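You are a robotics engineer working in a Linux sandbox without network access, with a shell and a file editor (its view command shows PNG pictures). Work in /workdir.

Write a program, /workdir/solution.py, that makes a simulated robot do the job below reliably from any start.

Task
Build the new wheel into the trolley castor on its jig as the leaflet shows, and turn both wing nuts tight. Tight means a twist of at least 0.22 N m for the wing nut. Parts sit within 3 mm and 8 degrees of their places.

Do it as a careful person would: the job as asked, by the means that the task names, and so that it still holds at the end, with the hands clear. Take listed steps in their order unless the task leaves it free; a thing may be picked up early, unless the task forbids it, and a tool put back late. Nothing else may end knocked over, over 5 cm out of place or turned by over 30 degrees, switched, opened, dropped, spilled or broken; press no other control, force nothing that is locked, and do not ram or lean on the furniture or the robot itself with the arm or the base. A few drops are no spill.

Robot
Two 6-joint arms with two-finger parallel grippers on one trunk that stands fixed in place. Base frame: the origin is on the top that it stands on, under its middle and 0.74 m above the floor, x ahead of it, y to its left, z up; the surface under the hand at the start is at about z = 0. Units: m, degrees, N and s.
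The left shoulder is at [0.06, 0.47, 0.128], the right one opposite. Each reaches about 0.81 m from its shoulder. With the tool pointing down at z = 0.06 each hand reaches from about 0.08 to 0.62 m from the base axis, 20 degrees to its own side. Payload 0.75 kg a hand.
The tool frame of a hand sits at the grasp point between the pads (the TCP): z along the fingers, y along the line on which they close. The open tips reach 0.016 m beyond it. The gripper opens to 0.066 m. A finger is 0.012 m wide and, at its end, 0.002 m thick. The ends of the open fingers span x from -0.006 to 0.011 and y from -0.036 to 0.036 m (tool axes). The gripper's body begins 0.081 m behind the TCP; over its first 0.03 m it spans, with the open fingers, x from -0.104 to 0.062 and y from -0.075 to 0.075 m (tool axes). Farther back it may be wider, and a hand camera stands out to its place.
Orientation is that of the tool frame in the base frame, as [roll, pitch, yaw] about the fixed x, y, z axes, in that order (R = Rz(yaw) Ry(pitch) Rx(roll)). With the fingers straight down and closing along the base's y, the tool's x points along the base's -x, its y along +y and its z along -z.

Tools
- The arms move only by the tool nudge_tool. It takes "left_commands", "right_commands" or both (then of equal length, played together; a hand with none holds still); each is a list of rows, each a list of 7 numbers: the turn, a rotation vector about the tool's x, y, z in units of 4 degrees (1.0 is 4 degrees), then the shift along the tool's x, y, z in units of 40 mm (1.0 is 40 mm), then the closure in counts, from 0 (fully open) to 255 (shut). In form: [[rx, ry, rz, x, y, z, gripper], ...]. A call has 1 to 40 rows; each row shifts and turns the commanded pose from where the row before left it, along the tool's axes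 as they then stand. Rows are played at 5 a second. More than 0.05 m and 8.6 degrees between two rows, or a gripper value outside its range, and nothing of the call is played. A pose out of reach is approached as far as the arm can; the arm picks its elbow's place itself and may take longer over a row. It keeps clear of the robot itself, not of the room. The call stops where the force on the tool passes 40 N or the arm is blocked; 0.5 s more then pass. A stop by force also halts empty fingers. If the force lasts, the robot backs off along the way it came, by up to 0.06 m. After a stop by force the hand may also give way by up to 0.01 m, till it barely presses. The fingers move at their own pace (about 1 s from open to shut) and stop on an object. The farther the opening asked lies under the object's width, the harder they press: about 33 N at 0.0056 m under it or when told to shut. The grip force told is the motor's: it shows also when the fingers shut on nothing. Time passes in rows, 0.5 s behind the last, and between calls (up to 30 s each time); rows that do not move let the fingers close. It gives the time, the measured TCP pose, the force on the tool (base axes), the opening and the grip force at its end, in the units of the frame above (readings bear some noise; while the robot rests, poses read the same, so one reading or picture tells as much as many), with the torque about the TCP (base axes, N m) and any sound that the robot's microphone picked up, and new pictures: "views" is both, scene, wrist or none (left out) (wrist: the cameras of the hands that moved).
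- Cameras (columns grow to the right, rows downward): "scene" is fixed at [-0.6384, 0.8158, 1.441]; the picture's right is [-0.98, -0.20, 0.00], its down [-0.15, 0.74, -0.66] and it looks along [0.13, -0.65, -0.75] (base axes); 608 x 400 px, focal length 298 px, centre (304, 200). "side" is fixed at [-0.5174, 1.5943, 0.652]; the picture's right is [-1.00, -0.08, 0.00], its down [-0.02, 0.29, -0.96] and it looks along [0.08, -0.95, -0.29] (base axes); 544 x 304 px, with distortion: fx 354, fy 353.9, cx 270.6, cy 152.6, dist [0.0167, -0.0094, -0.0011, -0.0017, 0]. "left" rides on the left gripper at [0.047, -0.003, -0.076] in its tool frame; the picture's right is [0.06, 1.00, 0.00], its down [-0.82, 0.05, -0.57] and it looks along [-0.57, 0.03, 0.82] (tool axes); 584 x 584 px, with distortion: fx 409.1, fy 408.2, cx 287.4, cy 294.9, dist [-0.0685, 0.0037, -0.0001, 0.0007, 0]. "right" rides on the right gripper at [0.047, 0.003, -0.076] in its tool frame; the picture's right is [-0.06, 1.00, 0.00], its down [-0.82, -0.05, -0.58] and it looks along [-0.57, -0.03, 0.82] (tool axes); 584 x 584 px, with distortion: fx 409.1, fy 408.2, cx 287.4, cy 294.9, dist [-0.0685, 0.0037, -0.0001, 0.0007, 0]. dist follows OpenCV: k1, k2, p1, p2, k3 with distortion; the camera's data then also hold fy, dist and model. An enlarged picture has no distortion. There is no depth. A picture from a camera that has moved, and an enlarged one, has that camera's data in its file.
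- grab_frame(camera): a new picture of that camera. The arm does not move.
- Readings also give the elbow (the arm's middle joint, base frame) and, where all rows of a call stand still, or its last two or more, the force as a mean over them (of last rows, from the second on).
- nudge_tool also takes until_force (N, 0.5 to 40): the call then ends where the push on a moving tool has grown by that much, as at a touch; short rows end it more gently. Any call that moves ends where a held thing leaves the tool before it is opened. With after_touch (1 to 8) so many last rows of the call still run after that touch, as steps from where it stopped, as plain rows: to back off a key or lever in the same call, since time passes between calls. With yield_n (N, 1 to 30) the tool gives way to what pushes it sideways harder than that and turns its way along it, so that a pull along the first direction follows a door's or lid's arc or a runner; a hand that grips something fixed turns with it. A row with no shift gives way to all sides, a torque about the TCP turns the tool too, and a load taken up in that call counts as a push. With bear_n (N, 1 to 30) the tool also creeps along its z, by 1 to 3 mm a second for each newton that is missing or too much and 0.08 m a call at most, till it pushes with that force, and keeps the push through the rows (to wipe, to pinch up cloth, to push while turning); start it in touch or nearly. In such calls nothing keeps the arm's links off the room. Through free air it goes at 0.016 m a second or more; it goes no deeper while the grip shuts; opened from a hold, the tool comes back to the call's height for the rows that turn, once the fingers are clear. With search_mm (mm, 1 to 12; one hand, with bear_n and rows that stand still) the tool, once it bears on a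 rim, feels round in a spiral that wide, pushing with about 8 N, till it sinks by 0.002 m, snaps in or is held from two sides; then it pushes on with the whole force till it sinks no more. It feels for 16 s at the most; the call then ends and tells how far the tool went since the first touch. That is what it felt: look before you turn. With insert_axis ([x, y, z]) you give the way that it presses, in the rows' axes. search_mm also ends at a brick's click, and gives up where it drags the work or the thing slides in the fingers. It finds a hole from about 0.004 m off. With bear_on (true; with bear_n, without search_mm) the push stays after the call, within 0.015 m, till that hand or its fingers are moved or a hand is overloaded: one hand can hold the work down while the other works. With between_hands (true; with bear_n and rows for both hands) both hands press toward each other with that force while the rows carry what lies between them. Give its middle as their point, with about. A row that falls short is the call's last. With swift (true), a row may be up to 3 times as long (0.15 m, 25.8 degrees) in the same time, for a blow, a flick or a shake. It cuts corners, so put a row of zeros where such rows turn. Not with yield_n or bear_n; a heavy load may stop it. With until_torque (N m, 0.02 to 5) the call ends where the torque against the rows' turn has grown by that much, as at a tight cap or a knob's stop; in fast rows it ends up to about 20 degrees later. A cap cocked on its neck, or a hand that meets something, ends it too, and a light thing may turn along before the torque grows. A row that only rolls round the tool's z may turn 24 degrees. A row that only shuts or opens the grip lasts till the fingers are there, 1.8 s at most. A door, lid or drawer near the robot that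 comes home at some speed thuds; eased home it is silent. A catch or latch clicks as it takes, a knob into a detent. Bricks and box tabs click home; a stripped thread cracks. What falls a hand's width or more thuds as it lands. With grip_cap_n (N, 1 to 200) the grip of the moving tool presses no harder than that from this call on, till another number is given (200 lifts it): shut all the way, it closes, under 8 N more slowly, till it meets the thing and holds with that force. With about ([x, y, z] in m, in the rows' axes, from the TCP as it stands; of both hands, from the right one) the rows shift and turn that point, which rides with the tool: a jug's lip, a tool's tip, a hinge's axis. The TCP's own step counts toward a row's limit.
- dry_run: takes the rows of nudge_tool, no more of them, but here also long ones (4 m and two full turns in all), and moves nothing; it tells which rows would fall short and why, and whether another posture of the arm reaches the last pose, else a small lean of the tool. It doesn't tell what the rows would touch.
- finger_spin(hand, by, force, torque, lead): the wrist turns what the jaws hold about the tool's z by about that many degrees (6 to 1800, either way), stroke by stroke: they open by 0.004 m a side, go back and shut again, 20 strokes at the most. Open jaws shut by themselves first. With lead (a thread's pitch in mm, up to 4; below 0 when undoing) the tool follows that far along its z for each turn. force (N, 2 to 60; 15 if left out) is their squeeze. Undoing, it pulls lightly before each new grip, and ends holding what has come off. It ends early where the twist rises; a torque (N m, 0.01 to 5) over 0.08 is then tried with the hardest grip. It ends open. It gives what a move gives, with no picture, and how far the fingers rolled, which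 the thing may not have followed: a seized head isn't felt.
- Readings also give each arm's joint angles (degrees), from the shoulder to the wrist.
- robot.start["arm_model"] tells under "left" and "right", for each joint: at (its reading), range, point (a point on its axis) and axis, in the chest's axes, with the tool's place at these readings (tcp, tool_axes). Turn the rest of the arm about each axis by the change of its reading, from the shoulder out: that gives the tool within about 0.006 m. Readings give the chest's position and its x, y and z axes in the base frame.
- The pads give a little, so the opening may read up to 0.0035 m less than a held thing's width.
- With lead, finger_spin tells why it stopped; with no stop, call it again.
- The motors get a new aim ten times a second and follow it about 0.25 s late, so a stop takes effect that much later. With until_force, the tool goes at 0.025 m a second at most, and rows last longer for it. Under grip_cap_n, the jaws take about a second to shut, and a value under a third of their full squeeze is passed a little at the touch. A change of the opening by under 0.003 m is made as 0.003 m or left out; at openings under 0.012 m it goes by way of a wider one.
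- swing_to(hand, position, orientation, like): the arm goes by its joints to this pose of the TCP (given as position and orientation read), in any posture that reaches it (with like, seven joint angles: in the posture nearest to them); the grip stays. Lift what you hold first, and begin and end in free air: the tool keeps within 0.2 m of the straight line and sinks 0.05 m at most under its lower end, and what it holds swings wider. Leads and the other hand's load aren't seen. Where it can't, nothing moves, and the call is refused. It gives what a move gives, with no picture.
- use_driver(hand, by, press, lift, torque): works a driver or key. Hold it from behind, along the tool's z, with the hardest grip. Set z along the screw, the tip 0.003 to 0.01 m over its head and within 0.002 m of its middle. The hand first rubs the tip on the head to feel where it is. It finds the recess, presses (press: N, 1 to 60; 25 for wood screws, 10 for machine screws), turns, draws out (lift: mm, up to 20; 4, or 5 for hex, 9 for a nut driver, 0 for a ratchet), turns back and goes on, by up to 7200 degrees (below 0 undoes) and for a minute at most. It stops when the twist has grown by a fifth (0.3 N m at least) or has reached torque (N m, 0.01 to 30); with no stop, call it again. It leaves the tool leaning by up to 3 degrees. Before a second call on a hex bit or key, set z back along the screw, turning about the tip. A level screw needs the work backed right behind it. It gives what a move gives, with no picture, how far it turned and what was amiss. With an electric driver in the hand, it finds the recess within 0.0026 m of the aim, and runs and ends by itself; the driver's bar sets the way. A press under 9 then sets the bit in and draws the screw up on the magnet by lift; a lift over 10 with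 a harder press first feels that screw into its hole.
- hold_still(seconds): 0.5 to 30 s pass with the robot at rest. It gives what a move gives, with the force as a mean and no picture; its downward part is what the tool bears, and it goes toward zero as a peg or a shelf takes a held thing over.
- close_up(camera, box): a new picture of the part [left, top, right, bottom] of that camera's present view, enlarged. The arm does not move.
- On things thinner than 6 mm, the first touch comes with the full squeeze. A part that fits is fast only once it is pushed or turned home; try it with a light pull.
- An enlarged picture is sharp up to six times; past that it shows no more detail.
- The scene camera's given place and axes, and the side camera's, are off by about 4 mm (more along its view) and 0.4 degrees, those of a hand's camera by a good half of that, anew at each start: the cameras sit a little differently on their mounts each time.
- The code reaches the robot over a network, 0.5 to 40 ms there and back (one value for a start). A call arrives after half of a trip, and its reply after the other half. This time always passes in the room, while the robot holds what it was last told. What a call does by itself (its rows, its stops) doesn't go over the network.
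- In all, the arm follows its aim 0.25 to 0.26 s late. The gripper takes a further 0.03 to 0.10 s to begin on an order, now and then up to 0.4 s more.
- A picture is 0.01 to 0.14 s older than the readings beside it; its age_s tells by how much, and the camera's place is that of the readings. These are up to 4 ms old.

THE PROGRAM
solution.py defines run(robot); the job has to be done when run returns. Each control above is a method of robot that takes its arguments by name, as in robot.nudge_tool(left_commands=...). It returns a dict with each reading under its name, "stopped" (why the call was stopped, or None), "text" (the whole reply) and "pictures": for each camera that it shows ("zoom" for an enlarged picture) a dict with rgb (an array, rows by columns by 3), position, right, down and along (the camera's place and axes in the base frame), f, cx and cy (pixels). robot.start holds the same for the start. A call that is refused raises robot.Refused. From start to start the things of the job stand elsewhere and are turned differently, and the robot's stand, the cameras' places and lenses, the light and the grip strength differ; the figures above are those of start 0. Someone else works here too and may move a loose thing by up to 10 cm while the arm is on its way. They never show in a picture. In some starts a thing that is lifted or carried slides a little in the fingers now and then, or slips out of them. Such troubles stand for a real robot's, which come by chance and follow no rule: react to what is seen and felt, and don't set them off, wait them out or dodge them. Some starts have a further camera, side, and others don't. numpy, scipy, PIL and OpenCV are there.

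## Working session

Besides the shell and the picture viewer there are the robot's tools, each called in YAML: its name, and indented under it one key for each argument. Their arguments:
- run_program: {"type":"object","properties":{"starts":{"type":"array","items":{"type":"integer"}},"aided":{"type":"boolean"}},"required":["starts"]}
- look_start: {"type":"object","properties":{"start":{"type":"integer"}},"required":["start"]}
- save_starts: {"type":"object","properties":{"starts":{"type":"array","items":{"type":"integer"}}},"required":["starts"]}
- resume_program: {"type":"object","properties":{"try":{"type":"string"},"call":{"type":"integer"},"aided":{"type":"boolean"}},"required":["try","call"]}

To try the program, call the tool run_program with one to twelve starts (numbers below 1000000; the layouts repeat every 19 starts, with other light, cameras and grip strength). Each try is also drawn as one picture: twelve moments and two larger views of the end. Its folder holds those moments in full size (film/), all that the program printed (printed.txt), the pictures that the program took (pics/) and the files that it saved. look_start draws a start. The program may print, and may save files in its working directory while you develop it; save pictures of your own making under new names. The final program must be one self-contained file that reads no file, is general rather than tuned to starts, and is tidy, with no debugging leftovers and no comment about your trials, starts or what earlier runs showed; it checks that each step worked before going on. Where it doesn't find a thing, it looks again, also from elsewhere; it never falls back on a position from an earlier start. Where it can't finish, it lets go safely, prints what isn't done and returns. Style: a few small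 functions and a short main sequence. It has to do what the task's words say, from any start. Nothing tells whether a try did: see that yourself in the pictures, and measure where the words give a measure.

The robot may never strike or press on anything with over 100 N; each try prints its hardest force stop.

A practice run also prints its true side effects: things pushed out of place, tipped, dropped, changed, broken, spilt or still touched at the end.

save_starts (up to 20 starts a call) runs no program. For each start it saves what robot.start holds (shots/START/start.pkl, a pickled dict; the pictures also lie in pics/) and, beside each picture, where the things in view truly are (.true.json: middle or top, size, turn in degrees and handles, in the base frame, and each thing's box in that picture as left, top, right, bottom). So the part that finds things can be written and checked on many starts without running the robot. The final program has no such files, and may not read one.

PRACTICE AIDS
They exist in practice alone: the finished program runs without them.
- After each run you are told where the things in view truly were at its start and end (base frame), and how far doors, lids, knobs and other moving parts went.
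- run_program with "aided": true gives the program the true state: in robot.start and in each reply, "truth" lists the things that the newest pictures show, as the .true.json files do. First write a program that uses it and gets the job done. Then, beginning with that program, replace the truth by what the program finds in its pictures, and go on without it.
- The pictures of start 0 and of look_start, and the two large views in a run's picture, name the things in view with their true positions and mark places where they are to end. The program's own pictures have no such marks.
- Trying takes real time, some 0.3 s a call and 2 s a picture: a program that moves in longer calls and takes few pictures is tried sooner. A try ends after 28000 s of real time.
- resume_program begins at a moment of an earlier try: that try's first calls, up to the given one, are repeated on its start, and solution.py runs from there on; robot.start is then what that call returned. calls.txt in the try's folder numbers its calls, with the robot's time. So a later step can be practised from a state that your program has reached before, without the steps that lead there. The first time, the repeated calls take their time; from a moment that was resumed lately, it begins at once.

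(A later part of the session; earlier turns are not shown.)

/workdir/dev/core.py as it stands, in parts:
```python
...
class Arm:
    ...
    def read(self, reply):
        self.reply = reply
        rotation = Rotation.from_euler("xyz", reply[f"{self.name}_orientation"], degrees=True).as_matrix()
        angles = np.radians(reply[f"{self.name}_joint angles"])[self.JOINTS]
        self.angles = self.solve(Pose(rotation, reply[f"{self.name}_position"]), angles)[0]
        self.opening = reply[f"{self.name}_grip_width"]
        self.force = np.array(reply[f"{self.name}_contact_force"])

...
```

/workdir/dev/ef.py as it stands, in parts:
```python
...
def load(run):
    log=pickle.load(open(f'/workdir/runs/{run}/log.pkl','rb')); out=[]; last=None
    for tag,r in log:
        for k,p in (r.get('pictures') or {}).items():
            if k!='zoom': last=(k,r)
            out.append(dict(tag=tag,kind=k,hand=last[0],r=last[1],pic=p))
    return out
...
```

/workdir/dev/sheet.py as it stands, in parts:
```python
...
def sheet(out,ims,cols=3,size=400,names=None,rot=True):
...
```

```bash
cd /workdir; cat src/30_jig.py src/40_arm.py src/50_calib.py
```

```text
# ---------------------------------------------------------------- the jig

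AXLE, STUD, TIP = -60.0, 10.0, 82.0


def jig_base(eye):
    return slab(rectangle(-109.7, 109.7, 49.7), 0.3, 12.0, eye)


def jig_outline(eye):
    edges = [jig_base(eye), circle(3, TIP, AXLE), circle(3, TIP, STUD)]
    edges.append(line((-69, -17.8, 22.2 if eye[1] < -18 else 24), (-20, -17.8, 22.2 if eye[1] < -18 else 24)))
    edges.append(line((-69, 17.8, 22.2 if eye[1] > 18 else 24), (-20, 17.8, 22.2 if eye[1] > 18 else 24)))
    if np.hypot(eye[0] - AXLE, eye[1]) > 40:
        edges.append(flanks(3.87, 40, 64, eye, AXLE))
    return np.vstack(edges)


def blueness(view):
    return np.clip(view.tint(2, 0), 0.0, 0.25) * 3


def jig_guess(view):
    """Where a blue slab of the jig's size lies best in the view."""
    step = 4 * MM
    grid = plan_grid(np.array([0.25, view.camera.t[1], 12 * MM]), 0.32, step)
    pixels = view.pixels(grid)
    blue = view.sample(view.free * ((view.tint(2, 0) > 0.17) * 2 - 1).astype(np.float32), pixels)
    spots = plan_grid(np.zeros(3), 0.14, step) / MM
    best = (0, None)
    for yaw in range(0, 180, 4):
        x, y, _ = np.abs(spots @ about(UP, yaw)).transpose(2, 0, 1)
        beyond = np.maximum(x - 110, y - 50)
        pattern = (beyond < -2) * ((y > 22) | (x > 85)) * 1.0 - 0.7 * (beyond > 4) * (beyond < 20)
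        score = cv2.filter2D(blue, -1, (pattern - 0 * pattern.mean()).astype(np.float32), borderType=cv2.BORDER_CONSTANT)
        at = np.unravel_index(score.argmax(), score.shape)
        if score[at] > best[0]:
            best = (score[at], flat_pose(grid[at] * [1, 1, 0], yaw))
    return best[1]


def fit_jig(views, pose, rough=True):
    if rough:
        pose = fit(views[:1], jig_base, pose, (14, 9, 5, 2.5), (20, 20, 10, 5, 5, 10), [blueness(views[0])])
    return fit(views, jig_outline, pose, (2.5, 1.5, 0.8, 0.5), (8, 8, 5, 3, 3, 3))


# ---------------------------------------------------------------- the arms

OPENING = 66.0 * MM
PAD = np.array([2.0, 0.0, 12.0]) * MM     # the middle of the pads' ends, in the tool frame
FINGER_END = 15.7 * MM


class Trouble(Exception):
    """A step did not work."""


def finger_outline(opening):
    """The edges of both fingers, each with the finger on the same hand of its tangent."""
    edges = [((8.4, 0, 15.7), (-2.0, 0, 15.7), 8), ((-2.0, 0, 15.7), (-18.6, 4.6, -30), 24),
             ((13.0, 13.1, -10), (7.9, 2.1, 15.7), 20)]
    rows = []
    for side in (-1, 1):
        for a, b, count in edges:
            ends = [(np.array(end) + [0, opening / MM / 2, 0]) * [1, side, 1] for end in (a, b)]
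            rows.append(line(*ends[::side], count + 2)[1:-1])
    return lambda eye: np.vstack(rows)


def picture_camera(picture):
    axes = np.stack([picture["right"], picture["down"], picture["along"]], 1)
    return Pose(squared_up(axes), picture["position"])


class Arm:
    """One arm. Its poses are true ones: the joints' offsets and friction are allowed for here."""

    JOINTS = [0, 1, 3, 4, 5, 6]

    def __init__(self, robot, name):
        self.robot, self.name = robot, name
        start = robot.start
        model, chest = start["arm_model"][name], np.array(start["chest position"])
        self.home_angles = np.radians(model["at"])[self.JOINTS]
        self.limits = np.radians(model["range"])[self.JOINTS]
        self.points = np.array(model["point"])[self.JOINTS] + chest
        self.axes = unit(np.array(model["axis"])[self.JOINTS])
        self.home = Pose(squared_up(np.transpose(model["tool_axes"])), model["tcp"] + chest)
        self.shoulder = self.points[1]
        self.side = np.sign(self.shoulder[1])
        self.offsets = np.zeros(6)      # true joint angles less read ones
        self.lag = np.zeros(6)          # commanded joint angles less read ones
        self.closure = 0.0
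        self.read(start)
        self.mount = self.tool.inverse() @ picture_camera(start["pictures"][name])

    # kinematics

    def chain(self, angles):
        """The tool's pose and its Jacobian."""
        R, t, points, axes = np.eye(3), np.zeros(3), [], []
        for point, axis, angle in zip(self.points, self.axes, angles - self.home_angles):
            points.append(R @ point + t)
            axes.append(R @ axis)
            R = R @ turn(axis * angle)
            t = points[-1] - R @ point
        pose = Pose(R, t) @ self.home
        return pose, np.vstack([np.cross(axes, pose.t - points).T, np.transpose(axes)])

    def solve(self, pose, angles):
        """The joint angles near the given ones for a pose, and by how much they miss it."""
        for _ in range(30):
            reached, jacobian = self.chain(angles)
            miss = reached.step_to(pose)
            if norm(miss) < 1e-5:
                break
            step = np.linalg.solve(jacobian.T @ jacobian + 1e-5 * np.eye(6), jacobian.T @ miss)
            angles = angles + step * min(1, 0.4 / np.abs(step).max())
        return angles, norm(miss)

    def posture(self, pose):
        """The read joint angles for a true pose, or None where it is not well within reach."""
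        outward = pose.t - 0.2 * pose.axis - self.shoulder
        if norm(outward) > 0.598:
            return None
        angles = np.radians([-self.side * heading(outward), 10, 80, 0, 85, 0])
        across = self.chain(angles)[0].R.T @ pose.R[:, 0]
        angles[5] = np.radians(heading(across)) * np.sign(self.axes[5] @ self.home.axis)
        angles, miss = self.solve(pose, angles)
        angles = np.radians(wrap(np.degrees(angles - self.offsets)))
        margin = np.radians([5, 4, 10, 70, 4, 4])
        inside = np.all(angles > self.limits[:, 0] + margin) and np.all(angles < self.limits[:, 1] - margin)
        return angles if miss < 1e-3 and inside and angles[4] > 0.25 else None

    def read(self, reply):
        self.reply = reply
        rotation = Rotation.from_euler("xyz", reply[f"{self.name}_orientation"], degrees=True).as_matrix()
        angles = np.radians(reply[f"{self.name}_joint angles"])[self.JOINTS]
        self.angles = self.solve(Pose(rotation, reply[f"{self.name}_position"]), angles)[0]
        self.opening = reply[f"{self.name}_grip_width"]
        self.force = np.array(reply[f"{self.name}_contact_force"])

    @property
    def tool(self):
        return self.chain(self.angles + self.offsets)[0]

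    # motion

    def play(self, angles):
        """How far each joint's command has to lead for the joint to move at all."""
        reach = norm((self.chain(angles)[0].t - self.shoulder)[:2])
        return np.radians([0.08, 1.35 * reach, 0.28, 0.08, 0.08, 0.03])

    def follow(self, path, **options):
        """Lead the joints through these read angles, a row for each."""
        before, lag = self.angles, self.lag
        command, rows = self.chain(before + lag)[0], []
        for angles in path:
            play = self.play(angles)
            lag = np.clip(lag + 20 * (angles - before), -play, play)
            target = self.chain(angles + lag)[0]
            step = command.inverse() @ target
            rows.append([*(np.degrees(turn_of(step.R)) / 4), *(step.t / 0.04), self.closure])
            before, command = angles, target
        origin = self.angles
        self.send(rows, **options)
        moved = self.angles - origin
        lag = np.clip(before + lag - self.angles, -play, play)
        self.lag = np.where((np.abs(moved) > play + 0.003) & (len(path) < 3), np.sign(moved) * play, lag)

    def send(self, rows, **options):
        rows = [[float(value) for value in row] for row in rows]
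        self.read(self.robot.nudge_tool(**{f"{self.name}_commands": rows}, views="none", **options))

    def glide(self, pose, pace=30 * MM, **options):
        """Go straight to a pose, by `pace` a row at the most. Tells whether nothing stopped the arm."""
        goal, start = self.posture(pose), self.tool
        if goal is None:
            raise Trouble(f"the {self.name} arm cannot reach {pose.t.round(3)}")
        origin, swing = self.angles, np.degrees(np.abs(goal - self.angles))
        count = max(norm(pose.t - start.t) / pace, (swing[0] + swing[5]) / 6.0, swing[1:5].sum() / 12.0, swing[3:5].sum() / 6)
        if count > 3:
            shares = np.linspace(0, 1, int(np.ceil(count * 1.3)) + 2)[1:]
            shares = shares - 0.3 * np.sin(2 * np.pi * shares) / (2 * np.pi)
        else:
            shares = np.linspace(0, 1, int(np.ceil(count + 1e-6)) + 1)[1:]
        path = []
        for share in shares:
            between = origin + share * (goal - origin) + self.offsets
            target = Pose(self.chain(between)[0].R, start.t + share * (pose.t - start.t))
            path.append(self.solve(target, between)[0] - self.offsets)
        for first in range(0, len(path), 40):
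            self.follow(path[first:first + 40], **options)
            if self.reply["stopped"]:
                return False
        return True

    def settle(self, pose, point=PAD, across=0.3 * MM, along=0.8 * MM, rounds=8):
        """Bring a point of the tool to its place in a pose, with the light joints where they suffice."""
        allowed = np.array([across, across, along] + [np.radians(0.9)] * 3)
        for _ in range(rounds):
            tool, jacobian = self.chain(self.angles + self.offsets)
            miss = np.r_[pose(point) - tool(point), tool.step_to(pose)[3:]]
            if np.all(np.abs(miss) < allowed):
                return True
            jacobian[:3] += np.cross(jacobian[3:].T, tool.R @ point).T
            weights = np.array([4, 4, 1, 1, 1, 1]) / allowed
            for joints in ([0, 3, 4, 5], [0, 2, 3, 4, 5], range(6)):
                step = np.zeros(6)
                step[joints] = np.linalg.lstsq(weights[:, None] * jacobian[:, joints], weights * miss, rcond=None)[0]
                if np.all(np.abs(miss - jacobian @ step) < 0.7 * allowed):
                    break
            self.follow([self.angles + step * min(1, 0.05 / np.abs(step).max())])
        return False

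    def grip(self, opening, **options):
        self.closure = float(np.clip(255 * (1 - opening / OPENING), 0, 255))
        self.send([[0] * 6 + [self.closure]], **options)

    # sight

    def view_of(self, picture):
        view = View(picture, self.tool @ self.mount)
        view.hide_fingers(self.tool, self.opening)
        return view

    def look(self):
        return self.view_of(self.robot.grab_frame(camera=self.name)["pictures"][self.name])

    def look_closely(self, point, width):
        """An enlarged picture of what lies within `width` round a point."""
        lens = self.robot.start["pictures"][self.name]
        local = (self.tool @ self.mount).inverse()(point)
        flat, size = local[:2] / local[2], min(lens["rgb"].shape[:2])
        middle = flat * (1 + lens["dist"][0] * (flat @ flat)) * lens["f"] + [lens["cx"], lens["cy"]]
        half = int(np.clip(width * lens["f"] / local[2], size / 6, size - 2) / 2)
        column, row = (int(value) for value in np.clip(middle, half, size - 1 - half))
        box = [column - half, row - half, column + half, row + half]
        return self.view_of(self.robot.close_up(camera=self.name, box=box)["pictures"]["zoom"])

    def find_mount(self):
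        """Correct the camera's place on the hand by where it sees the fingers."""
        view = View(self.robot.grab_frame(camera=self.name)["pictures"][self.name], self.mount)
        darkness = -np.log(view.rgb.max(2) + 25) / 2
        fingers = fit([view], finger_outline(self.opening), Pose(), (6, 4, 2, 1, 0.5, 0.4), (3, 3, 3, .01, .01, .01), [darkness])
        if fingers.support > 0.6:
            self.mount = fingers.inverse() @ self.mount
        return fingers.support > 0.6


# ---------------------------------------------------------------- getting one's bearings

SAFE = 0.135        # the height of the tool on its ways


def hand_axes(yaw, pitch=0.0, roll=0.0):
    """Fingers down, with the camera looking toward `yaw`; a positive pitch makes it look steeper."""
    return about(UP, yaw) @ about(Y, pitch) @ about(X, roll) @ DOWN


def viewpoint(arm, point, distance, axes, slant=23.0):
    """The tool's pose from which its camera sees a point at a distance, `slant` off the fingers' line."""
    return Pose(axes, point - axes @ (arm.mount.t + distance * about(Y, -slant)[:, 2]))


def outward(arm, point):
    return heading(point - arm.shoulder)


def travel(arm, pose):
    """Go to a pose over the top of everything."""
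    here = arm.tool
    stops = [pose]
    if norm((pose.t - here.t)[:2]) > 12 * MM or norm(here.step_to(pose)[3:]) > 0.2:
        stops = [lifted(arm, here), lifted(arm, pose), pose]
    for stop in stops:
        if (stop is pose or norm(stop.t - arm.tool.t) > 4 * MM and norm(stop.t - pose.t) > MM) and not arm.glide(stop):
            raise Trouble(f"the {arm.name} arm was stopped: {arm.reply['stopped']}")


def lifted(arm, pose):
    """The pose at the safe height, drawn in toward the shoulder as far as that takes."""
    inward = unit((arm.shoulder - pose.t) * [1, 1, 0])
    for step in range(0, 60, 4):
        above = pose.moved(UP * max(SAFE - pose.t[2], 0) + inward * step * MM)
        if arm.posture(above) is not None:
            break
    return above


def park(arm):
    place = np.array([0.22, arm.side * 0.40, 0.19])
    travel(arm, Pose(hand_axes(0, 10), place))


def sight_jig(arm, guess=None):
    """The jig's pose as this arm's camera sees it now, or None."""
    view = arm.look()
    guesses = [guess] if guess else []
    rough = jig_guess(view)
    if rough:
        guesses += [rough, flat_pose(rough.t, rough.yaw + 180)]
    best = None
    for pose in guesses:
        pose = fit_jig([view], pose)
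        if pose.seen > 90 and pose.support > (best.support if best else 0.72):
            best = pose
        if best and best.support > 0.85:
            break
    return best


def adjust(arms, sightings, jig):
    """Fit the joints' offsets, the cameras' mounts and the jig's place to all sightings of the jig."""
    doubt = np.r_[np.radians([1.5, 1, 1, 4, 2, 3]), [0.25 * MM] * 3, np.radians([0.2] * 3)]

    def unpack(values):
        bodies = {}
        for arm, own in zip(arms, values[3:].reshape(-1, 12) * doubt):
            bodies[arm] = own[:6], Pose(t=PAD + own[6:9]) @ Pose(turn(own[9:])) @ Pose(t=-PAD) @ arm.first_mount
        return flat_pose(jig.t * [1, 1, 0] + [values[0] * MM, values[1] * MM, 0], jig.yaw + values[2]), bodies

    def misses(values):
        place, bodies = unpack(values)
        rows = [values[3:]]
        for arm, angles, seen, weight in sightings:
            offsets, mount = bodies[arm]
            rows.append(weight @ place.step_to(arm.chain(angles + offsets)[0] @ mount @ seen))
        return np.concatenate(rows)

    values = least_squares(misses, np.zeros(3 + 12 * len(arms))).x
    jig, bodies = unpack(least_squares(misses, values, loss="soft_l1", f_scale=2).x)
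    for arm in arms:
        arm.offsets, arm.mount = bodies[arm]
    return jig


def get_bearings(arms):
    """Find the jig, and learn from several views of it where each arm truly is."""
    noise = np.diag(np.r_[[0.25 * MM] * 3, np.radians([0.08] * 3)] ** 2)
    sightings, jig = [], None

    def note(arm, guess):
        pose = sight_jig(arm, guess)
        if pose is None:
            return guess
        spread = np.linalg.inv(pose.information + np.eye(6)) + noise
        weight = np.linalg.cholesky(np.linalg.inv(spread)).T
        sightings.append((arm, arm.angles, (arm.tool @ arm.mount).inverse() @ pose, weight))
        return adjust(arms, sightings, guess or pose)

    for arm in arms:
        park(arm)
        if not arm.find_mount():
            travel(arm, arm.tool.moved([0.08, 0, 0]))
            arm.find_mount()
        arm.first_mount = arm.mount
    for arm in arms:
        for y in (0.03, 0.14, -0.06):
            if jig is None:
                spot = np.array([0.24, arm.side * y, 0.02])
                pose = viewpoint(arm, spot, 0.30, hand_axes(outward(arm, spot)), 27)
                if arm.posture(pose) is not None:
                    travel(arm, pose)
                    jig = note(arm, None)
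        for yaw, pitch, roll in ((0, 0, 0), (-60, 5, 0), (0, 0, 15), (60, 5, 0), (130, 5, 0), (0, 0, -15), (0, -10, 0)):
            if jig is not None:
                spot = jig([0, 0, 0.02])
                axes = hand_axes(outward(arm, spot) - arm.side * yaw, pitch, roll)
                pose = viewpoint(arm, spot, 0.235, axes)
                inward = unit((arm.shoulder - spot) * [1, 1, 0])
                options = [pose.moved(inward * step) for step in (0, 0.03, 0.06)]
                for pose in [pose for pose in options if arm.posture(pose) is not None][:1]:
                    travel(arm, pose)
                    jig = note(arm, jig)
        park(arm)
    if jig is None:
        raise Trouble("the jig was not found")
    return jig
```

View /workdir/start0/pics/000_scene.png

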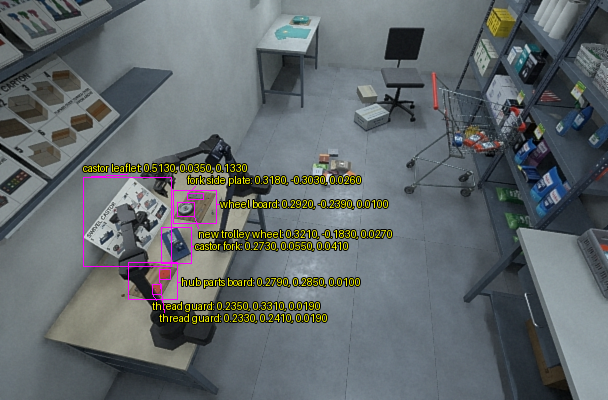

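```bash
cd /workdir; cat dev/sheet.py dev/dv.py dev/ef.py; ls runs/004_start0 runs/004_start0/pics | head -80; ls shots/0 shots/0/pics; cat solution.py | head -50
```

```text
#!/usr/bin/env python3
"""sheet.py out cols size files... : contact sheet, pictures turned by 180 degrees"""
import sys,cv2,numpy as np,os
def sheet(out,ims,cols=3,size=400,names=None,rot=True):
    t=[]
    for i,im in enumerate(ims):
        if rot: im=cv2.rotate(im,cv2.ROTATE_180)
        h,w=im.shape[:2]; s=size/max(h,w)
        im=cv2.resize(im,(int(w*s),int(h*s)),interpolation=cv2.INTER_AREA if s<1 else cv2.INTER_CUBIC)
        c=np.zeros((size,size,3),np.uint8); c[:im.shape[0],:im.shape[1]]=im
        if names: cv2.putText(c,str(names[i]),(3,14),cv2.FONT_HERSHEY_SIMPLEX,0.45,(0,255,255),1,cv2.LINE_AA)
        t.append(c)
    while len(t)%cols: t.append(np.zeros((size,size,3),np.uint8))
    cv2.imwrite(out,np.vstack([np.hstack(t[i:i+cols]) for i in range(0,len(t),cols)]))
if __name__=='__main__':
    fs=sys.argv[4:]
    sheet(sys.argv[1],[cv2.imread(f) for f in fs],int(sys.argv[2]),int(sys.argv[3]),[os.path.basename(f)[:-4] for f in fs])
import sys,pickle; sys.path.insert(0,'/workdir/dev')
from core import *
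from sheet import sheet
np.set_printoptions(suppress=True,linewidth=200)
def cam_of(p): return Pose(squared_up(np.stack([p['right'],p['down'],p['along']],1)),p['position'])
def tool_of(r,h): return Pose(Rotation.from_euler('xyz',r[h+'_orientation'],degrees=True).as_matrix(),r[h+'_position'])
def show(view,outline=None,pose=None,im=None,col=(0,255,0),gam=1.0,s=1):
    if im is None:
        im=(255*(np.clip(view.rgb[...,::-1],0,255)/255)**gam).astype(np.uint8).copy()
        im[(cv2.morphologyEx(view.free,cv2.MORPH_GRADIENT,np.ones((2,2)))>0)]=(255,0,255)
        if s!=1: im=cv2.resize(im,None,fx=s,fy=s,interpolation=cv2.INTER_CUBIC)
    if outline is not None and pose is not None:
        e=outline(pose.inverse()(view.camera.t)/MM)*MM
        for q in view.pixels(pose(e[:,:3])):
            if np.all(np.abs(q)<3000): cv2.circle(im,tuple(int(round(((x+0.5)*s-0.5)*16)) for x in q),14,col,-1,cv2.LINE_AA,4)
    return im
import numpy as np, cv2, pickle
from scipy.spatial.transform import Rotation as Rot
from scipy.optimize import least_squares
def rv(v): return Rot.from_rotvec(v).as_matrix()
def Rz(d): return rv([0,0,np.radians(d)])
def camR(p):
    R=np.stack([p['right'],p['down'],p['along']],1); u,_,v=np.linalg.svd(R); return u@v
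def pix(p,X):
    x=X[...,0]/X[...,2]; y=X[...,1]/X[...,2]
    k=p.get('dist',np.zeros(5)); r2=x*x+y*y; s=1+k[0]*r2+k[1]*r2*r2
    xd=x*s+2*k[2]*x*y+k[3]*(r2+2*x*x); yd=y*s+k[2]*(r2+2*y*y)+2*k[3]*x*y
    return np.stack([p['cx']+p['f']*xd,p['cy']+p.get('fy',p['f'])*yd],-1)
def seg(a,b,n=None,m=0.06):
    a=np.array(a,float);b=np.array(b,float); L=np.linalg.norm(b-a); n=n or max(4,int(L/0.002))
    t=np.linspace(m,1-m,n)[:,None]; return a+(b-a)*t, np.tile((b-a)/L,(n,1))
def circ(c,r,n=48,a0=0,a1=360):
    a=np.radians(np.linspace(a0,a1,n,endpoint=False)); z=0*a
    return np.array(c)+r*np.stack([np.cos(a),np.sin(a),z],1), np.stack([-np.sin(a),np.cos(a),z],1)
def boxsil(c,h,eye,r=0.0,sides=True):
    """silhouette edges of a rounded box, oriented so that the outward normal is known"""
    c=np.array(c,float);h=np.array(h,float)-r;out=[]
    for ax in range(3):
        if ax==2 and not sides: continue
        i,j=(ax+1)%3,(ax+2)%3
        for si in(-1,1):
            for sj in(-1,1):
                p=c.copy();p[i]+=si*h[i];p[j]+=sj*h[j]
                vi=si*(eye[i]-p[i])>0; vj=sj*(eye[j]-p[j])>0
                if vi!=vj:
                    a=p.copy();b=p.copy();a[ax]-=h[ax];b[ax]+=h[ax]
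                    P,T=seg(a,b,n=max(3,int(round(2*(h[ax]+r)/0.003))))
                    n=np.cross(T[0],p-eye);n/=np.linalg.norm(n)
                    if n@(p-c)<0:n=-n;T=-T
                    out.append((P+r*n,T))
    return out
def cat(L): return np.vstack([l[0] for l in L]),np.vstack([l[1] for l in L])
def search(img,u,n,L,signed=False,prior=0.0):
    s=np.arange(-L-2,L+2.01,0.5); t=np.stack([-n[:,1],n[:,0]],1); prof=0
    for o in(-1.5,0,1.5):
        q=(u[:,None]+o*t[:,None]+s[None,:,None]*n[:,None]).astype(np.float32)
        prof=prof+cv2.remap(img,q[...,0],q[...,1],cv2.INTER_LINEAR,borderMode=cv2.BORDER_REPLICATE)/3
    if prof.ndim==2: prof=prof[...,None]
    d=prof[:,4:]-prof[:,:-4]; s=s[2:-2]
    g=d[...,0] if signed else np.linalg.norm(d,axis=2)
    w=g*(1-prior*(s/L)**2)
    pk=(g[:,1:-1]>=g[:,:-2])&(g[:,1:-1]>=g[:,2:])
    k=np.argmax(np.where(pk,w[:,1:-1],-1e9),1)+1; i=np.arange(len(u))
    a,b,c=g[i,k-1],g[i,k],g[i,k+1]
    off=s[k]+0.25*(a-c)/np.minimum(a-2*b+c,-1e-6)
    H,W=img.shape[:2]; ok=(u[:,0]>3)&(u[:,0]<W-4)&(u[:,1]>3)&(u[:,1]<H-4)&pk.any(1)
    return off,b*ok
def load(run):
    log=pickle.load(open(f'/workdir/runs/{run}/log.pkl','rb')); out=[]; last=None
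    for tag,r in log:
        for k,p in (r.get('pictures') or {}).items():
            if k!='zoom': last=(k,r)
            out.append(dict(tag=tag,kind=k,hand=last[0],r=last[1],pic=p))
    return out
def toolpose(r,h): return np.array(r[h+'_position']), Rot.from_euler('xyz', r[h+'_orientation'], degrees=True).as_matrix()
def blue(rgb):
    f=cv2.GaussianBlur(rgb.astype(np.float32),(0,0),0.8)
    return (f[...,2]-f[...,0])/(f[...,2]+f[...,0]+20)
def draw(p,R,t,P,col=(0,255,0),im=None,s=1):
    if im is None: im=cv2.resize(np.ascontiguousarray(p['rgb'][...,::-1]),None,fx=s,fy=s,interpolation=cv2.INTER_CUBIC)
    for q in pix(p,(P-t)@R):
        if np.all(np.abs(q)<5000): cv2.circle(im,tuple(int(round(((x+0.5)*s-0.5)*16)) for x in q),12,col,-1,cv2.LINE_AA,4)
    return im
runs/004_start0:
calls.txt
film
film.png
log.pkl
pics
printed.txt
solution.py

runs/004_start0/pics:
000_left.json
000_left.png
000_right.json
000_right.png
000_scene.json
000_scene.png
000_side.json
000_side.png
002_left.json
002_left.png
003_zoom.json
003_zoom.png
004_left.json
004_left.png
006_zoom.json
006_zoom.png
007_left.json
007_left.png
008_zoom.json
008_zoom.png
009_left.json
009_left.png
010_zoom.json
010_zoom.png
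011_left.json
011_left.png
013_zoom.json
013_zoom.png
014_left.json
014_left.png
015_zoom.json
015_zoom.png
016_left.json
016_left.png
017_zoom.json
017_zoom.png
018_left.json
018_left.png
020_zoom.json
020_zoom.png
021_left.json
021_left.png
022_zoom.json
022_zoom.png
023_left.json
023_left.png
025_zoom.json
025_zoom.png
026_left.json
026_left.png
027_zoom.json
027_zoom.png
028_left.json
028_left.png
030_zoom.json
030_zoom.png
032_left.json
032_left.png
033_zoom.json
033_zoom.png
034_left.json
034_left.png
036_zoom.json
036_zoom.png
037_left.json
037_left.png
038_zoom.json
038_zoom.png
039_left.json
039_left.png
shots/0:
pics
start.pkl

shots/0/pics:
000_left.json
000_left.png
000_left.true.json
000_right.json
000_right.png
000_right.true.json
000_scene.json
000_scene.png
000_scene.true.json
000_side.json
000_side.png
000_side.true.json
import numpy as np, pickle, cv2
from scipy.spatial.transform import Rotation as Rot

def pose(r,h):
    return np.array(r[h+'_position']), Rot.from_euler('xyz', r[h+'_orientation'], degrees=True).as_matrix()

def rows_to(p0,R0,p1,R1,g,step=0.03,turn=6):
    rv=Rot.from_matrix(R0.T@R1).as_rotvec()
    n=max(1,int(np.ceil(max(np.linalg.norm(p1-p0)/step, np.degrees(np.linalg.norm(rv))/turn))))
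    rows=[];R=R0
    for i in range(n):
        d=R.T@(p1-p0)/n
        rows.append([*(np.degrees(rv)/n/4), *(d/0.04), g])
        R=R@Rot.from_rotvec(rv/n).as_matrix()
    return [[float(x) for x in r] for r in rows]

def down(yaw=0,pitch=0):
    return Rot.from_euler('z',yaw,degrees=True).as_matrix()@Rot.from_euler('y',pitch,degrees=True).as_matrix()@np.diag([-1.,1,-1])

def proj(pic,P):
    d=np.array(P)-pic['position']
    x,y,z=d@pic['right'],d@pic['down'],d@pic['along']
    x/=z;y/=z
    k=pic.get('dist',[0]*5); r2=x*x+y*y; s=1+k[0]*r2+k[1]*r2*r2
    return np.array([pic['cx']+pic['f']*x*s,pic['cy']+pic['f']*y*s])
import numpy as np
from scipy.spatial.transform import Rotation as Rot
def rv(v): return Rot.from_rotvec(v).as_matrix()
class Kin:
    def __init__(s,start,h):
        m=start['arm_model'][h]; s.use=[0,1,3,4,5,6]
        s.at=np.radians(m['at'])[s.use]; s.pt=np.array(m['point'])[s.use]+start['chest position']
        s.ax=np.array(m['axis'])[s.use]; s.ax/=np.linalg.norm(s.ax,axis=1)[:,None]
        s.tcp=np.array(m['tcp'])+start['chest position']; u,_,v=np.linalg.svd(np.array(m['tool_axes']).T); s.R=u@v
        s.lim=np.radians(m['range'])[s.use]
    def fk(s,q,full=False):
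        R=np.eye(3);t=np.zeros(3);P=[];A=[]
        for i in range(6):
            P.append(R@s.pt[i]+t);A.append(R@s.ax[i])
            Q=rv(s.ax[i]*(q[i]-s.at[i])); t=t+R@(s.pt[i]-Q@s.pt[i]);R=R@Q
        p=R@s.tcp+t;A=np.array(A);P=np.array(P)
        J=np.vstack([np.cross(A,p-P).T,A.T])
        return (p,R@s.R,J,P,A) if full else (p,R@s.R,J)
    def ik(s,p,R,q):
        q=np.array(q,float)
        for i in range(40):
            p1,R1,J=s.fk(q);e=np.r_[p-p1,Rot.from_matrix(R@R1.T).as_rotvec()]
            if np.abs(e).max()<1e-6:break
            d=np.linalg.solve(J.T@J+1e-6*np.eye(6),J.T@e); q+=d*min(1,0.3/np.abs(d).max())
        return q
```

```bash
cd /workdir; df -h . | tail -1; cat runs/004_start0/calls.txt | head -20; python3 - <<'E'
import sys; sys.path.insert(0,'dev')
from ef import *
from sheet import sheet
L=load('004_start0')
print([(i,l['tag'],l['kind']) for i,l in enumerate(L)])
sel=[l for l in L if l['kind']!='zoom'][:12]
sheet('pics/a.png',[np.ascontiguousarray(l['pic']['rgb'][...,::-1]) for l in sel],4,380,[l['tag'] for l in sel])
E
```

```text
/dev/vda        252G  1.9G   80G   3% /
1 1.8 s nudge_tool
2 3.3 s nudge_tool
3 3.3 s close_up
4 5.7 s nudge_tool
5 5.7 s close_up
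6 8.1 s nudge_tool
7 8.1 s close_up
8 10.5 s nudge_tool
9 10.5 s close_up
10 12.2 s nudge_tool
11 12.3 s close_up
12 14.7 s nudge_tool
13 14.7 s close_up
14 17.0 s nudge_tool
15 17.1 s close_up
16 19.4 s nudge_tool
17 19.5 s close_up
18 22.0 s nudge_tool
19 22.1 s close_up
20 26.0 s nudge_tool
[(0, 'jig', 'left'), (1, 'jig_z', 'zoom'), (2, 'jig', 'left'), (3, 'jig_z', 'zoom'), (4, 'jig', 'left'), (5, 'jig_z', 'zoom'), (6, 'jig', 'left'), (7, 'jig_z', 'zoom'), (8, 'jig', 'left'), (9, 'jig_z', 'zoom'), (10, 'jig', 'left'), (11, 'jig_z', 'zoom'), (12, 'jig', 'left'), (13, 'jig_z', 'zoom'), (14, 'jig', 'left'), (15, 'jig_z', 'zoom'), (16, 'jig', 'left'), (17, 'jig_z', 'zoom'), (18, 'jig', 'left'), (19, 'jig_z', 'zoom'), (20, 'axle', 'left'), (21, 'axle_z', 'zoom'), (22, 'axle', 'left'), (23, 'axle_z', 'zoom'), (24, 'guard', 'left'), (25, 'guard_z', 'zoom'), (26, 'guard', 'left'), (27, 'guard_z', 'zoom'), (28, 'bearing', 'left'), (29, 'bearing_z', 'zoom'), (30, 'bearing', 'left'), (31, 'bearing_z', 'zoom'), (32, 'spacer', 'left'), (33, 'spacer_z', 'zoom'), (34, 'spacer', 'left'), (35, 'spacer_z', 'zoom'), (36, 'wheel', 'right'), (37, 'wheel_z', 'zoom'), (38, 'wheel', 'right'), (39, 'wheel_z', 'zoom'), (40, 'wheel', 'right'), (41, 'wheel_z', 'zoom'), (42, 'plate', 'right'), (43, 'plate_z', 'zoom'), (44, 'plate', 'right'), (45, 'plate_z', 'zoom'), (46, 'plate', 'right'), (47, 'plate_z', 'zoom'), (48, 'washer', 'right'), (49, 'washer_z', 'zoom'), (50, 'washer', 'right'), (51, 'washer_z', 'zoom'), (52, 'washer', 'right'), (53, 'washer_z', 'zoom'), (54, 'nut', 'right'), (55, 'nut_z', 'zoom'), (56, 'nut', 'right'), (57, 'nut_z', 'zoom'), (58, 'nut', 'right'), (59, 'nut_z', 'zoom')]
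```

View /workdir/pics/a.png

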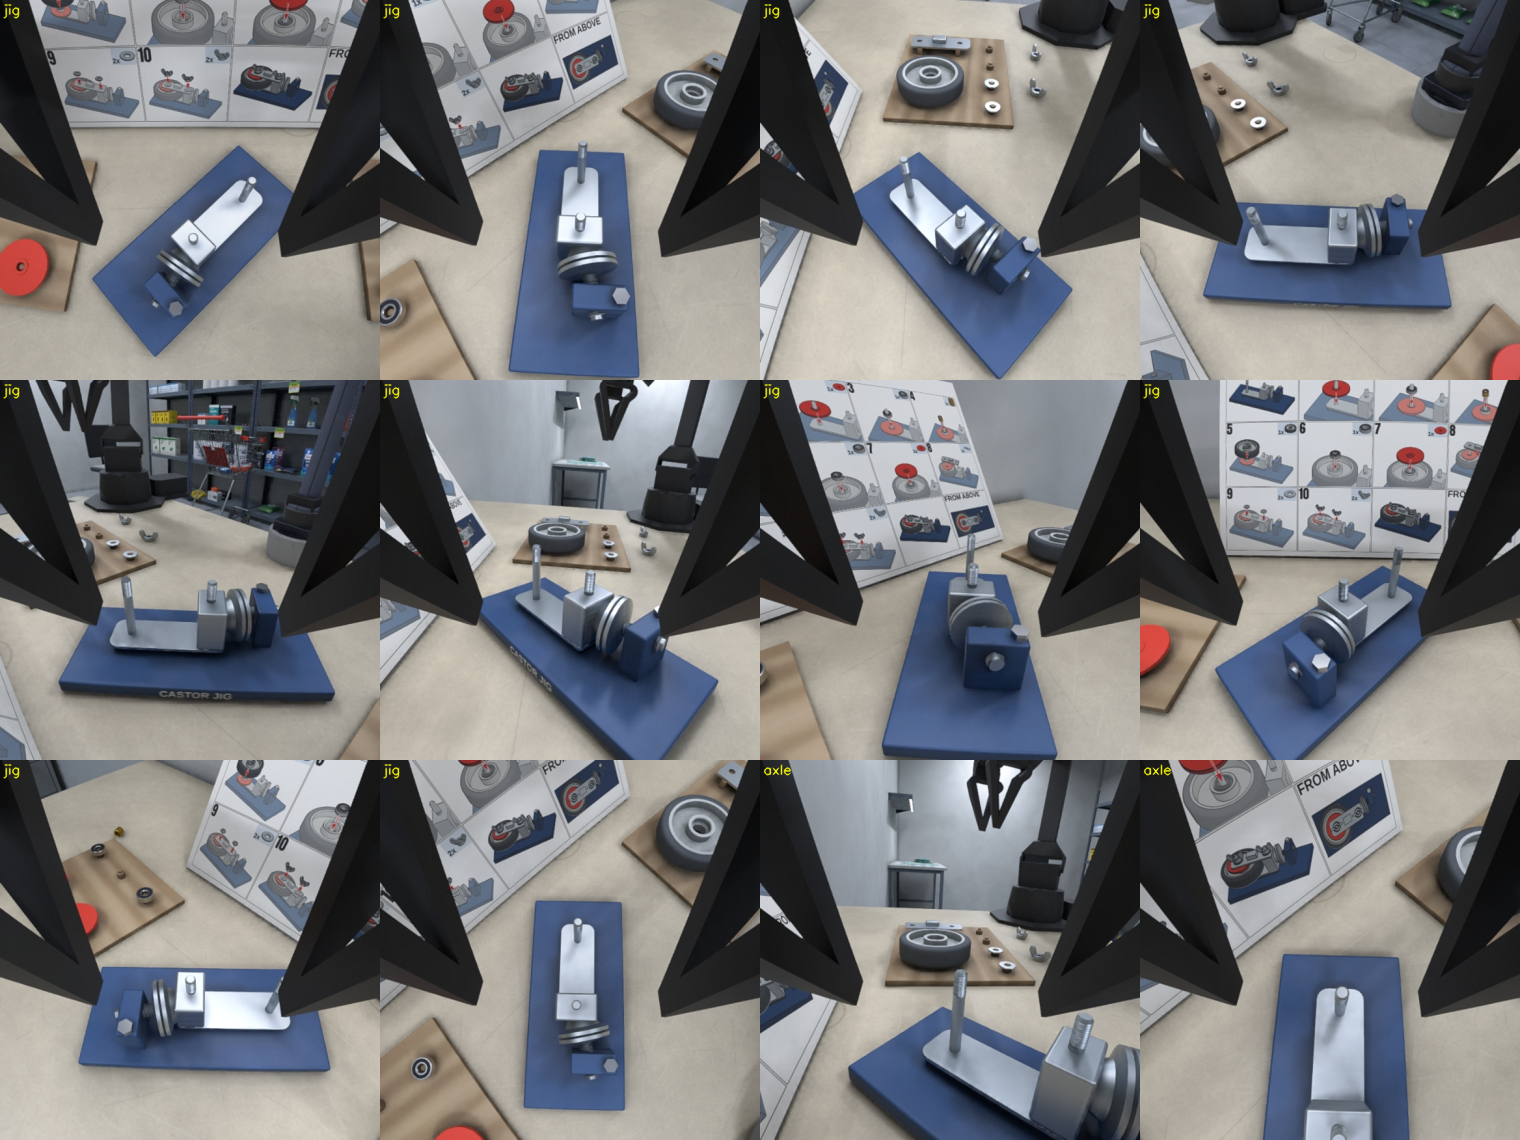

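```bash
cd /workdir; python3 - <<'E'
import sys; sys.path.insert(0,'dev')
from ef import *
from sheet import sheet
L=load('004_start0')
sel=[l for l in L[24:] if l['kind']=='zoom']
sheet('pics/a.png',[np.ascontiguousarray(l['pic']['rgb'][...,::-1]) for l in sel],5,380,[l['tag'] for l in sel])
E
```

```text
(no output)
```

View /workdir/pics/a.png

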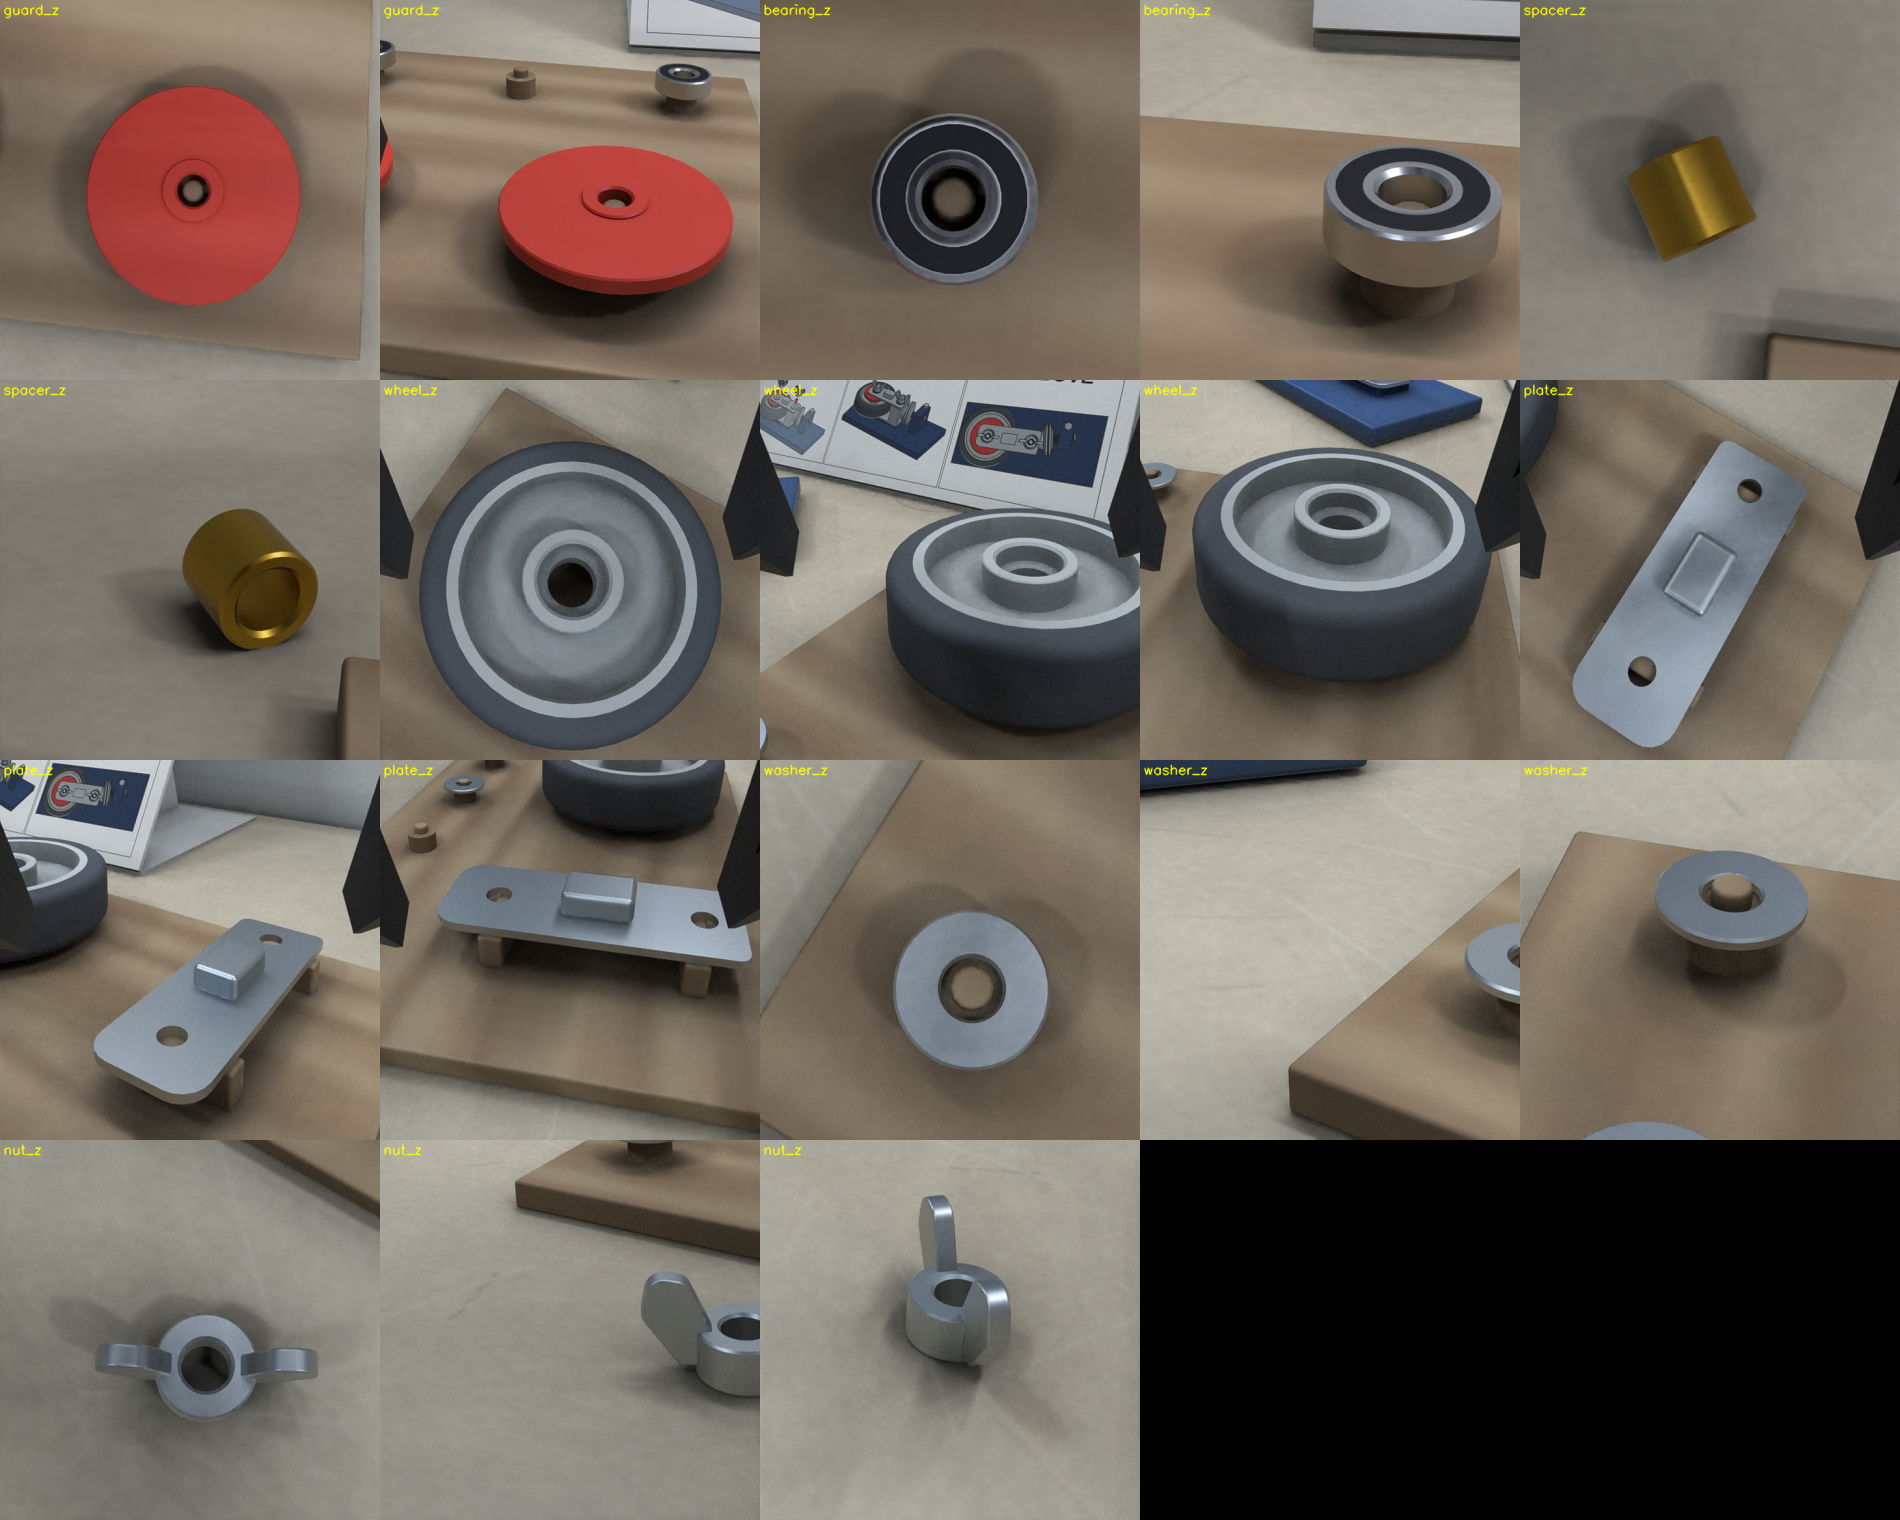

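```bash
cd /workdir; python3 - <<'E'
import json,glob,numpy as np
print(open('shots/0/pics/000_scene.true.json').read()[:900])
for s in range(19):
    seen={}
    for f in glob.glob(f'shots/{s}/pics/*.true.json'):
        d=json.load(open(f))
        d=d if isinstance(d,list) else d.get('things',d)
        for t in d:
            c=t.get('centre') or t.get('middle') or t.get('top')
            seen[(t['name'],tuple(np.round(c,3)))]=t
    out=[]
    for (n,c),t in sorted(seen.items()):
        short={'ball bearing':'B','brass spacer':'S','castor fork':'J','castor leaflet':'L','flat washer':'w','fork side plate':'P','new trolley wheel':'W','thread guard':'G','wing nut':'N'}.get(n)
        if short: out.append(f"{short}({c[0]*1e3:.0f},{c[1]*1e3:.0f}"+(f",y{t.get('yaw',0):.0f}" if short in 'JLP' else '')+(f",z{c[2]*1e3:.0f}" if short in 'SN' else '')+')')
    print(s,' '.join(out))
E
```

```text
{"time_s": 0.0, "things": [{"name": "castor fork", "centre": [0.273, 0.055, 0.041], "size": [0.22, 0.1, 0.082], "yaw": 137.0, "tilt": 0, "foot_top_z": [0.0, 0.082], "box": [161, 227, 191, 263]}, {"name": "thread guard", "centre": [0.235, 0.331, 0.019], "size": [0.058, 0.058, 0.006], "yaw": 88.0, "tilt": 0, "foot_top_z": [0.016, 0.022], "box": [152, 284, 161, 294]}, {"name": "thread guard", "centre": [0.233, 0.241, 0.019], "size": [0.058, 0.058, 0.006], "yaw": 88.0, "tilt": 0, "foot_top_z": [0.016, 0.022], "box": [159, 269, 170, 279]}, {"name": "ball bearing", "centre": [0.326, 0.348, 0.02], "size": [0.022, 0.021, 0.007], "yaw": 88.0, "tilt": 0, "foot_top_z": [0.016, 0.023]}, {"name": "ball bearing", "centre": [0.322, 0.218, 0.02], "size": [0.022, 0.021, 0.007], "yaw": 88.0, "tilt": 0, "foot_top_z": [0.016, 0.023]}, {"name": "brass spacer", "centre": [0.383, 0.388, 0.007], "size": [0.014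,
0 B(322,218) B(326,348) S(383,388,z7) J(273,55,y137) L(513,35,y-88) P(318,-303,y1) W(321,-183) G(233,241) G(235,331)
1 B(324,145) J(253,-38,y-153) L(502,-28,y-91) P(295,-365,y-1) W(301,-245) G(229,251) G(233,161)
2 B(266,338) B(279,208) S(245,384,z7) J(210,28,y77) L(486,29,y-86) P(318,-311,y6) W(310,-191) G(178,308) G(188,219) N(153,-356,z10)
3 B(324,378) B(347,250) S(366,366,z14) J(275,50,y40) L(504,54,y-91) P(298,-282,y-1) W(305,-162) G(239,342) G(255,254)
4 B(301,392) B(304,262) S(276,315,z14) J(241,92,y-150) L(491,173,y-86) w(212,-100) w(214,-155) P(301,-258,y1) W(303,-138) G(211,370) G(214,280) N(159,-118,z10) N(161,-195,z10)
5 B(262,186) S(299,178,z14) J(209,30,y-138) L(456,47,y-89) P(293,-333,y5) W(287,-213) G(163,288) G(171,198)
6 B(305,388) B(314,259) S(350,430,z7) J(224,156,y-175) L(504,15,y-83) w(239,-107) w(243,-162) P(335,-261,y4) W(310,-177) G(217,362) G(223,272) N(170,-201,z10) N(198,-352,z10)
7 B(340,222) B(346,352) S(378,333,z14) J(283,-22,y-5) L(519,55,y-92) w(220,-187) w(223,-132) P(300,-296,y-3) W(311,-177) G(251,247) G(255,337) N(138,-335,z10) N(163,-215,z10)
8 B(269,365) B(276,235) S(314,260,z14) J(227,49,y-23) L(476,55,y-86) P(292,-285,y3) W(290,-165) G(180,340) G(185,250)
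9 B(288,170) S(321,230,z14) J(228,-7,y-86) L(485,10,y-89) w(216,-183) w(220,-238) P(312,-337,y4) W(309,-217) G(189,271) G(197,182)
10 B(300,184) J(237,-85,y-177) L(502,32,y-86) w(226,-237) P(319,-336,y4) W(315,-216) G(198,283) G(208,193)
11 B(280,243) B(293,372) S(267,341,z14) J(212,23,y1) L(453,58,y-94) w(142,-161) w(147,-106) P(216,-274,y-5) W(218,-168) G(193,271) G(201,361) N(44,-242,z10)
12 B(337,238) B(343,368) S(308,387,z14) J(238,106,y-170) L(510,0,y-95) P(300,-286,y-2) W(293,-171) G(248,263) G(252,352)
13 B(303,195) B(307,325) S(356,299,z7) J(224,-2,y-22) L(478,62,y-92) P(293,-311,y1) W(297,-191) G(214,218) G(217,308)
14 B(360,181) B(375,310) S(326,180,z14) J(276,-23,y-153) L(516,-17,y-98) P(287,-334,y-6) W(306,-215) G(273,211) G(283,301) N(134,-328,z10) N(159,-231,z10)
15 B(353,198) B(365,328) S(326,342,z14) J(276,16,y-59) L(511,-29,y-97) P(286,-315,y-6) W(302,-196) G(265,227) G(274,316) N(111,-307,z10) N(189,-154,z18)
16 B(320,227) S(378,298,z7) J(267,-1,y-15) L(515,61,y-89) P(310,-293,y1) W(314,-173) G(229,336) G(230,246)
17 B(261,345) B(262,215) S(312,294,z7) J(152,46,y83) L(458,22,y-89) P(252,-305,y1) W(256,-185) G(171,324) G(172,234)
18 B(327,357) B(341,227) S(321,262,z14) J(252,21,y29) L(502,22,y-92) P(295,-301,y-2) W(272,-192) G(239,327) G(249,238) N(124,-258,z10) N(170,-220,z12)
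```

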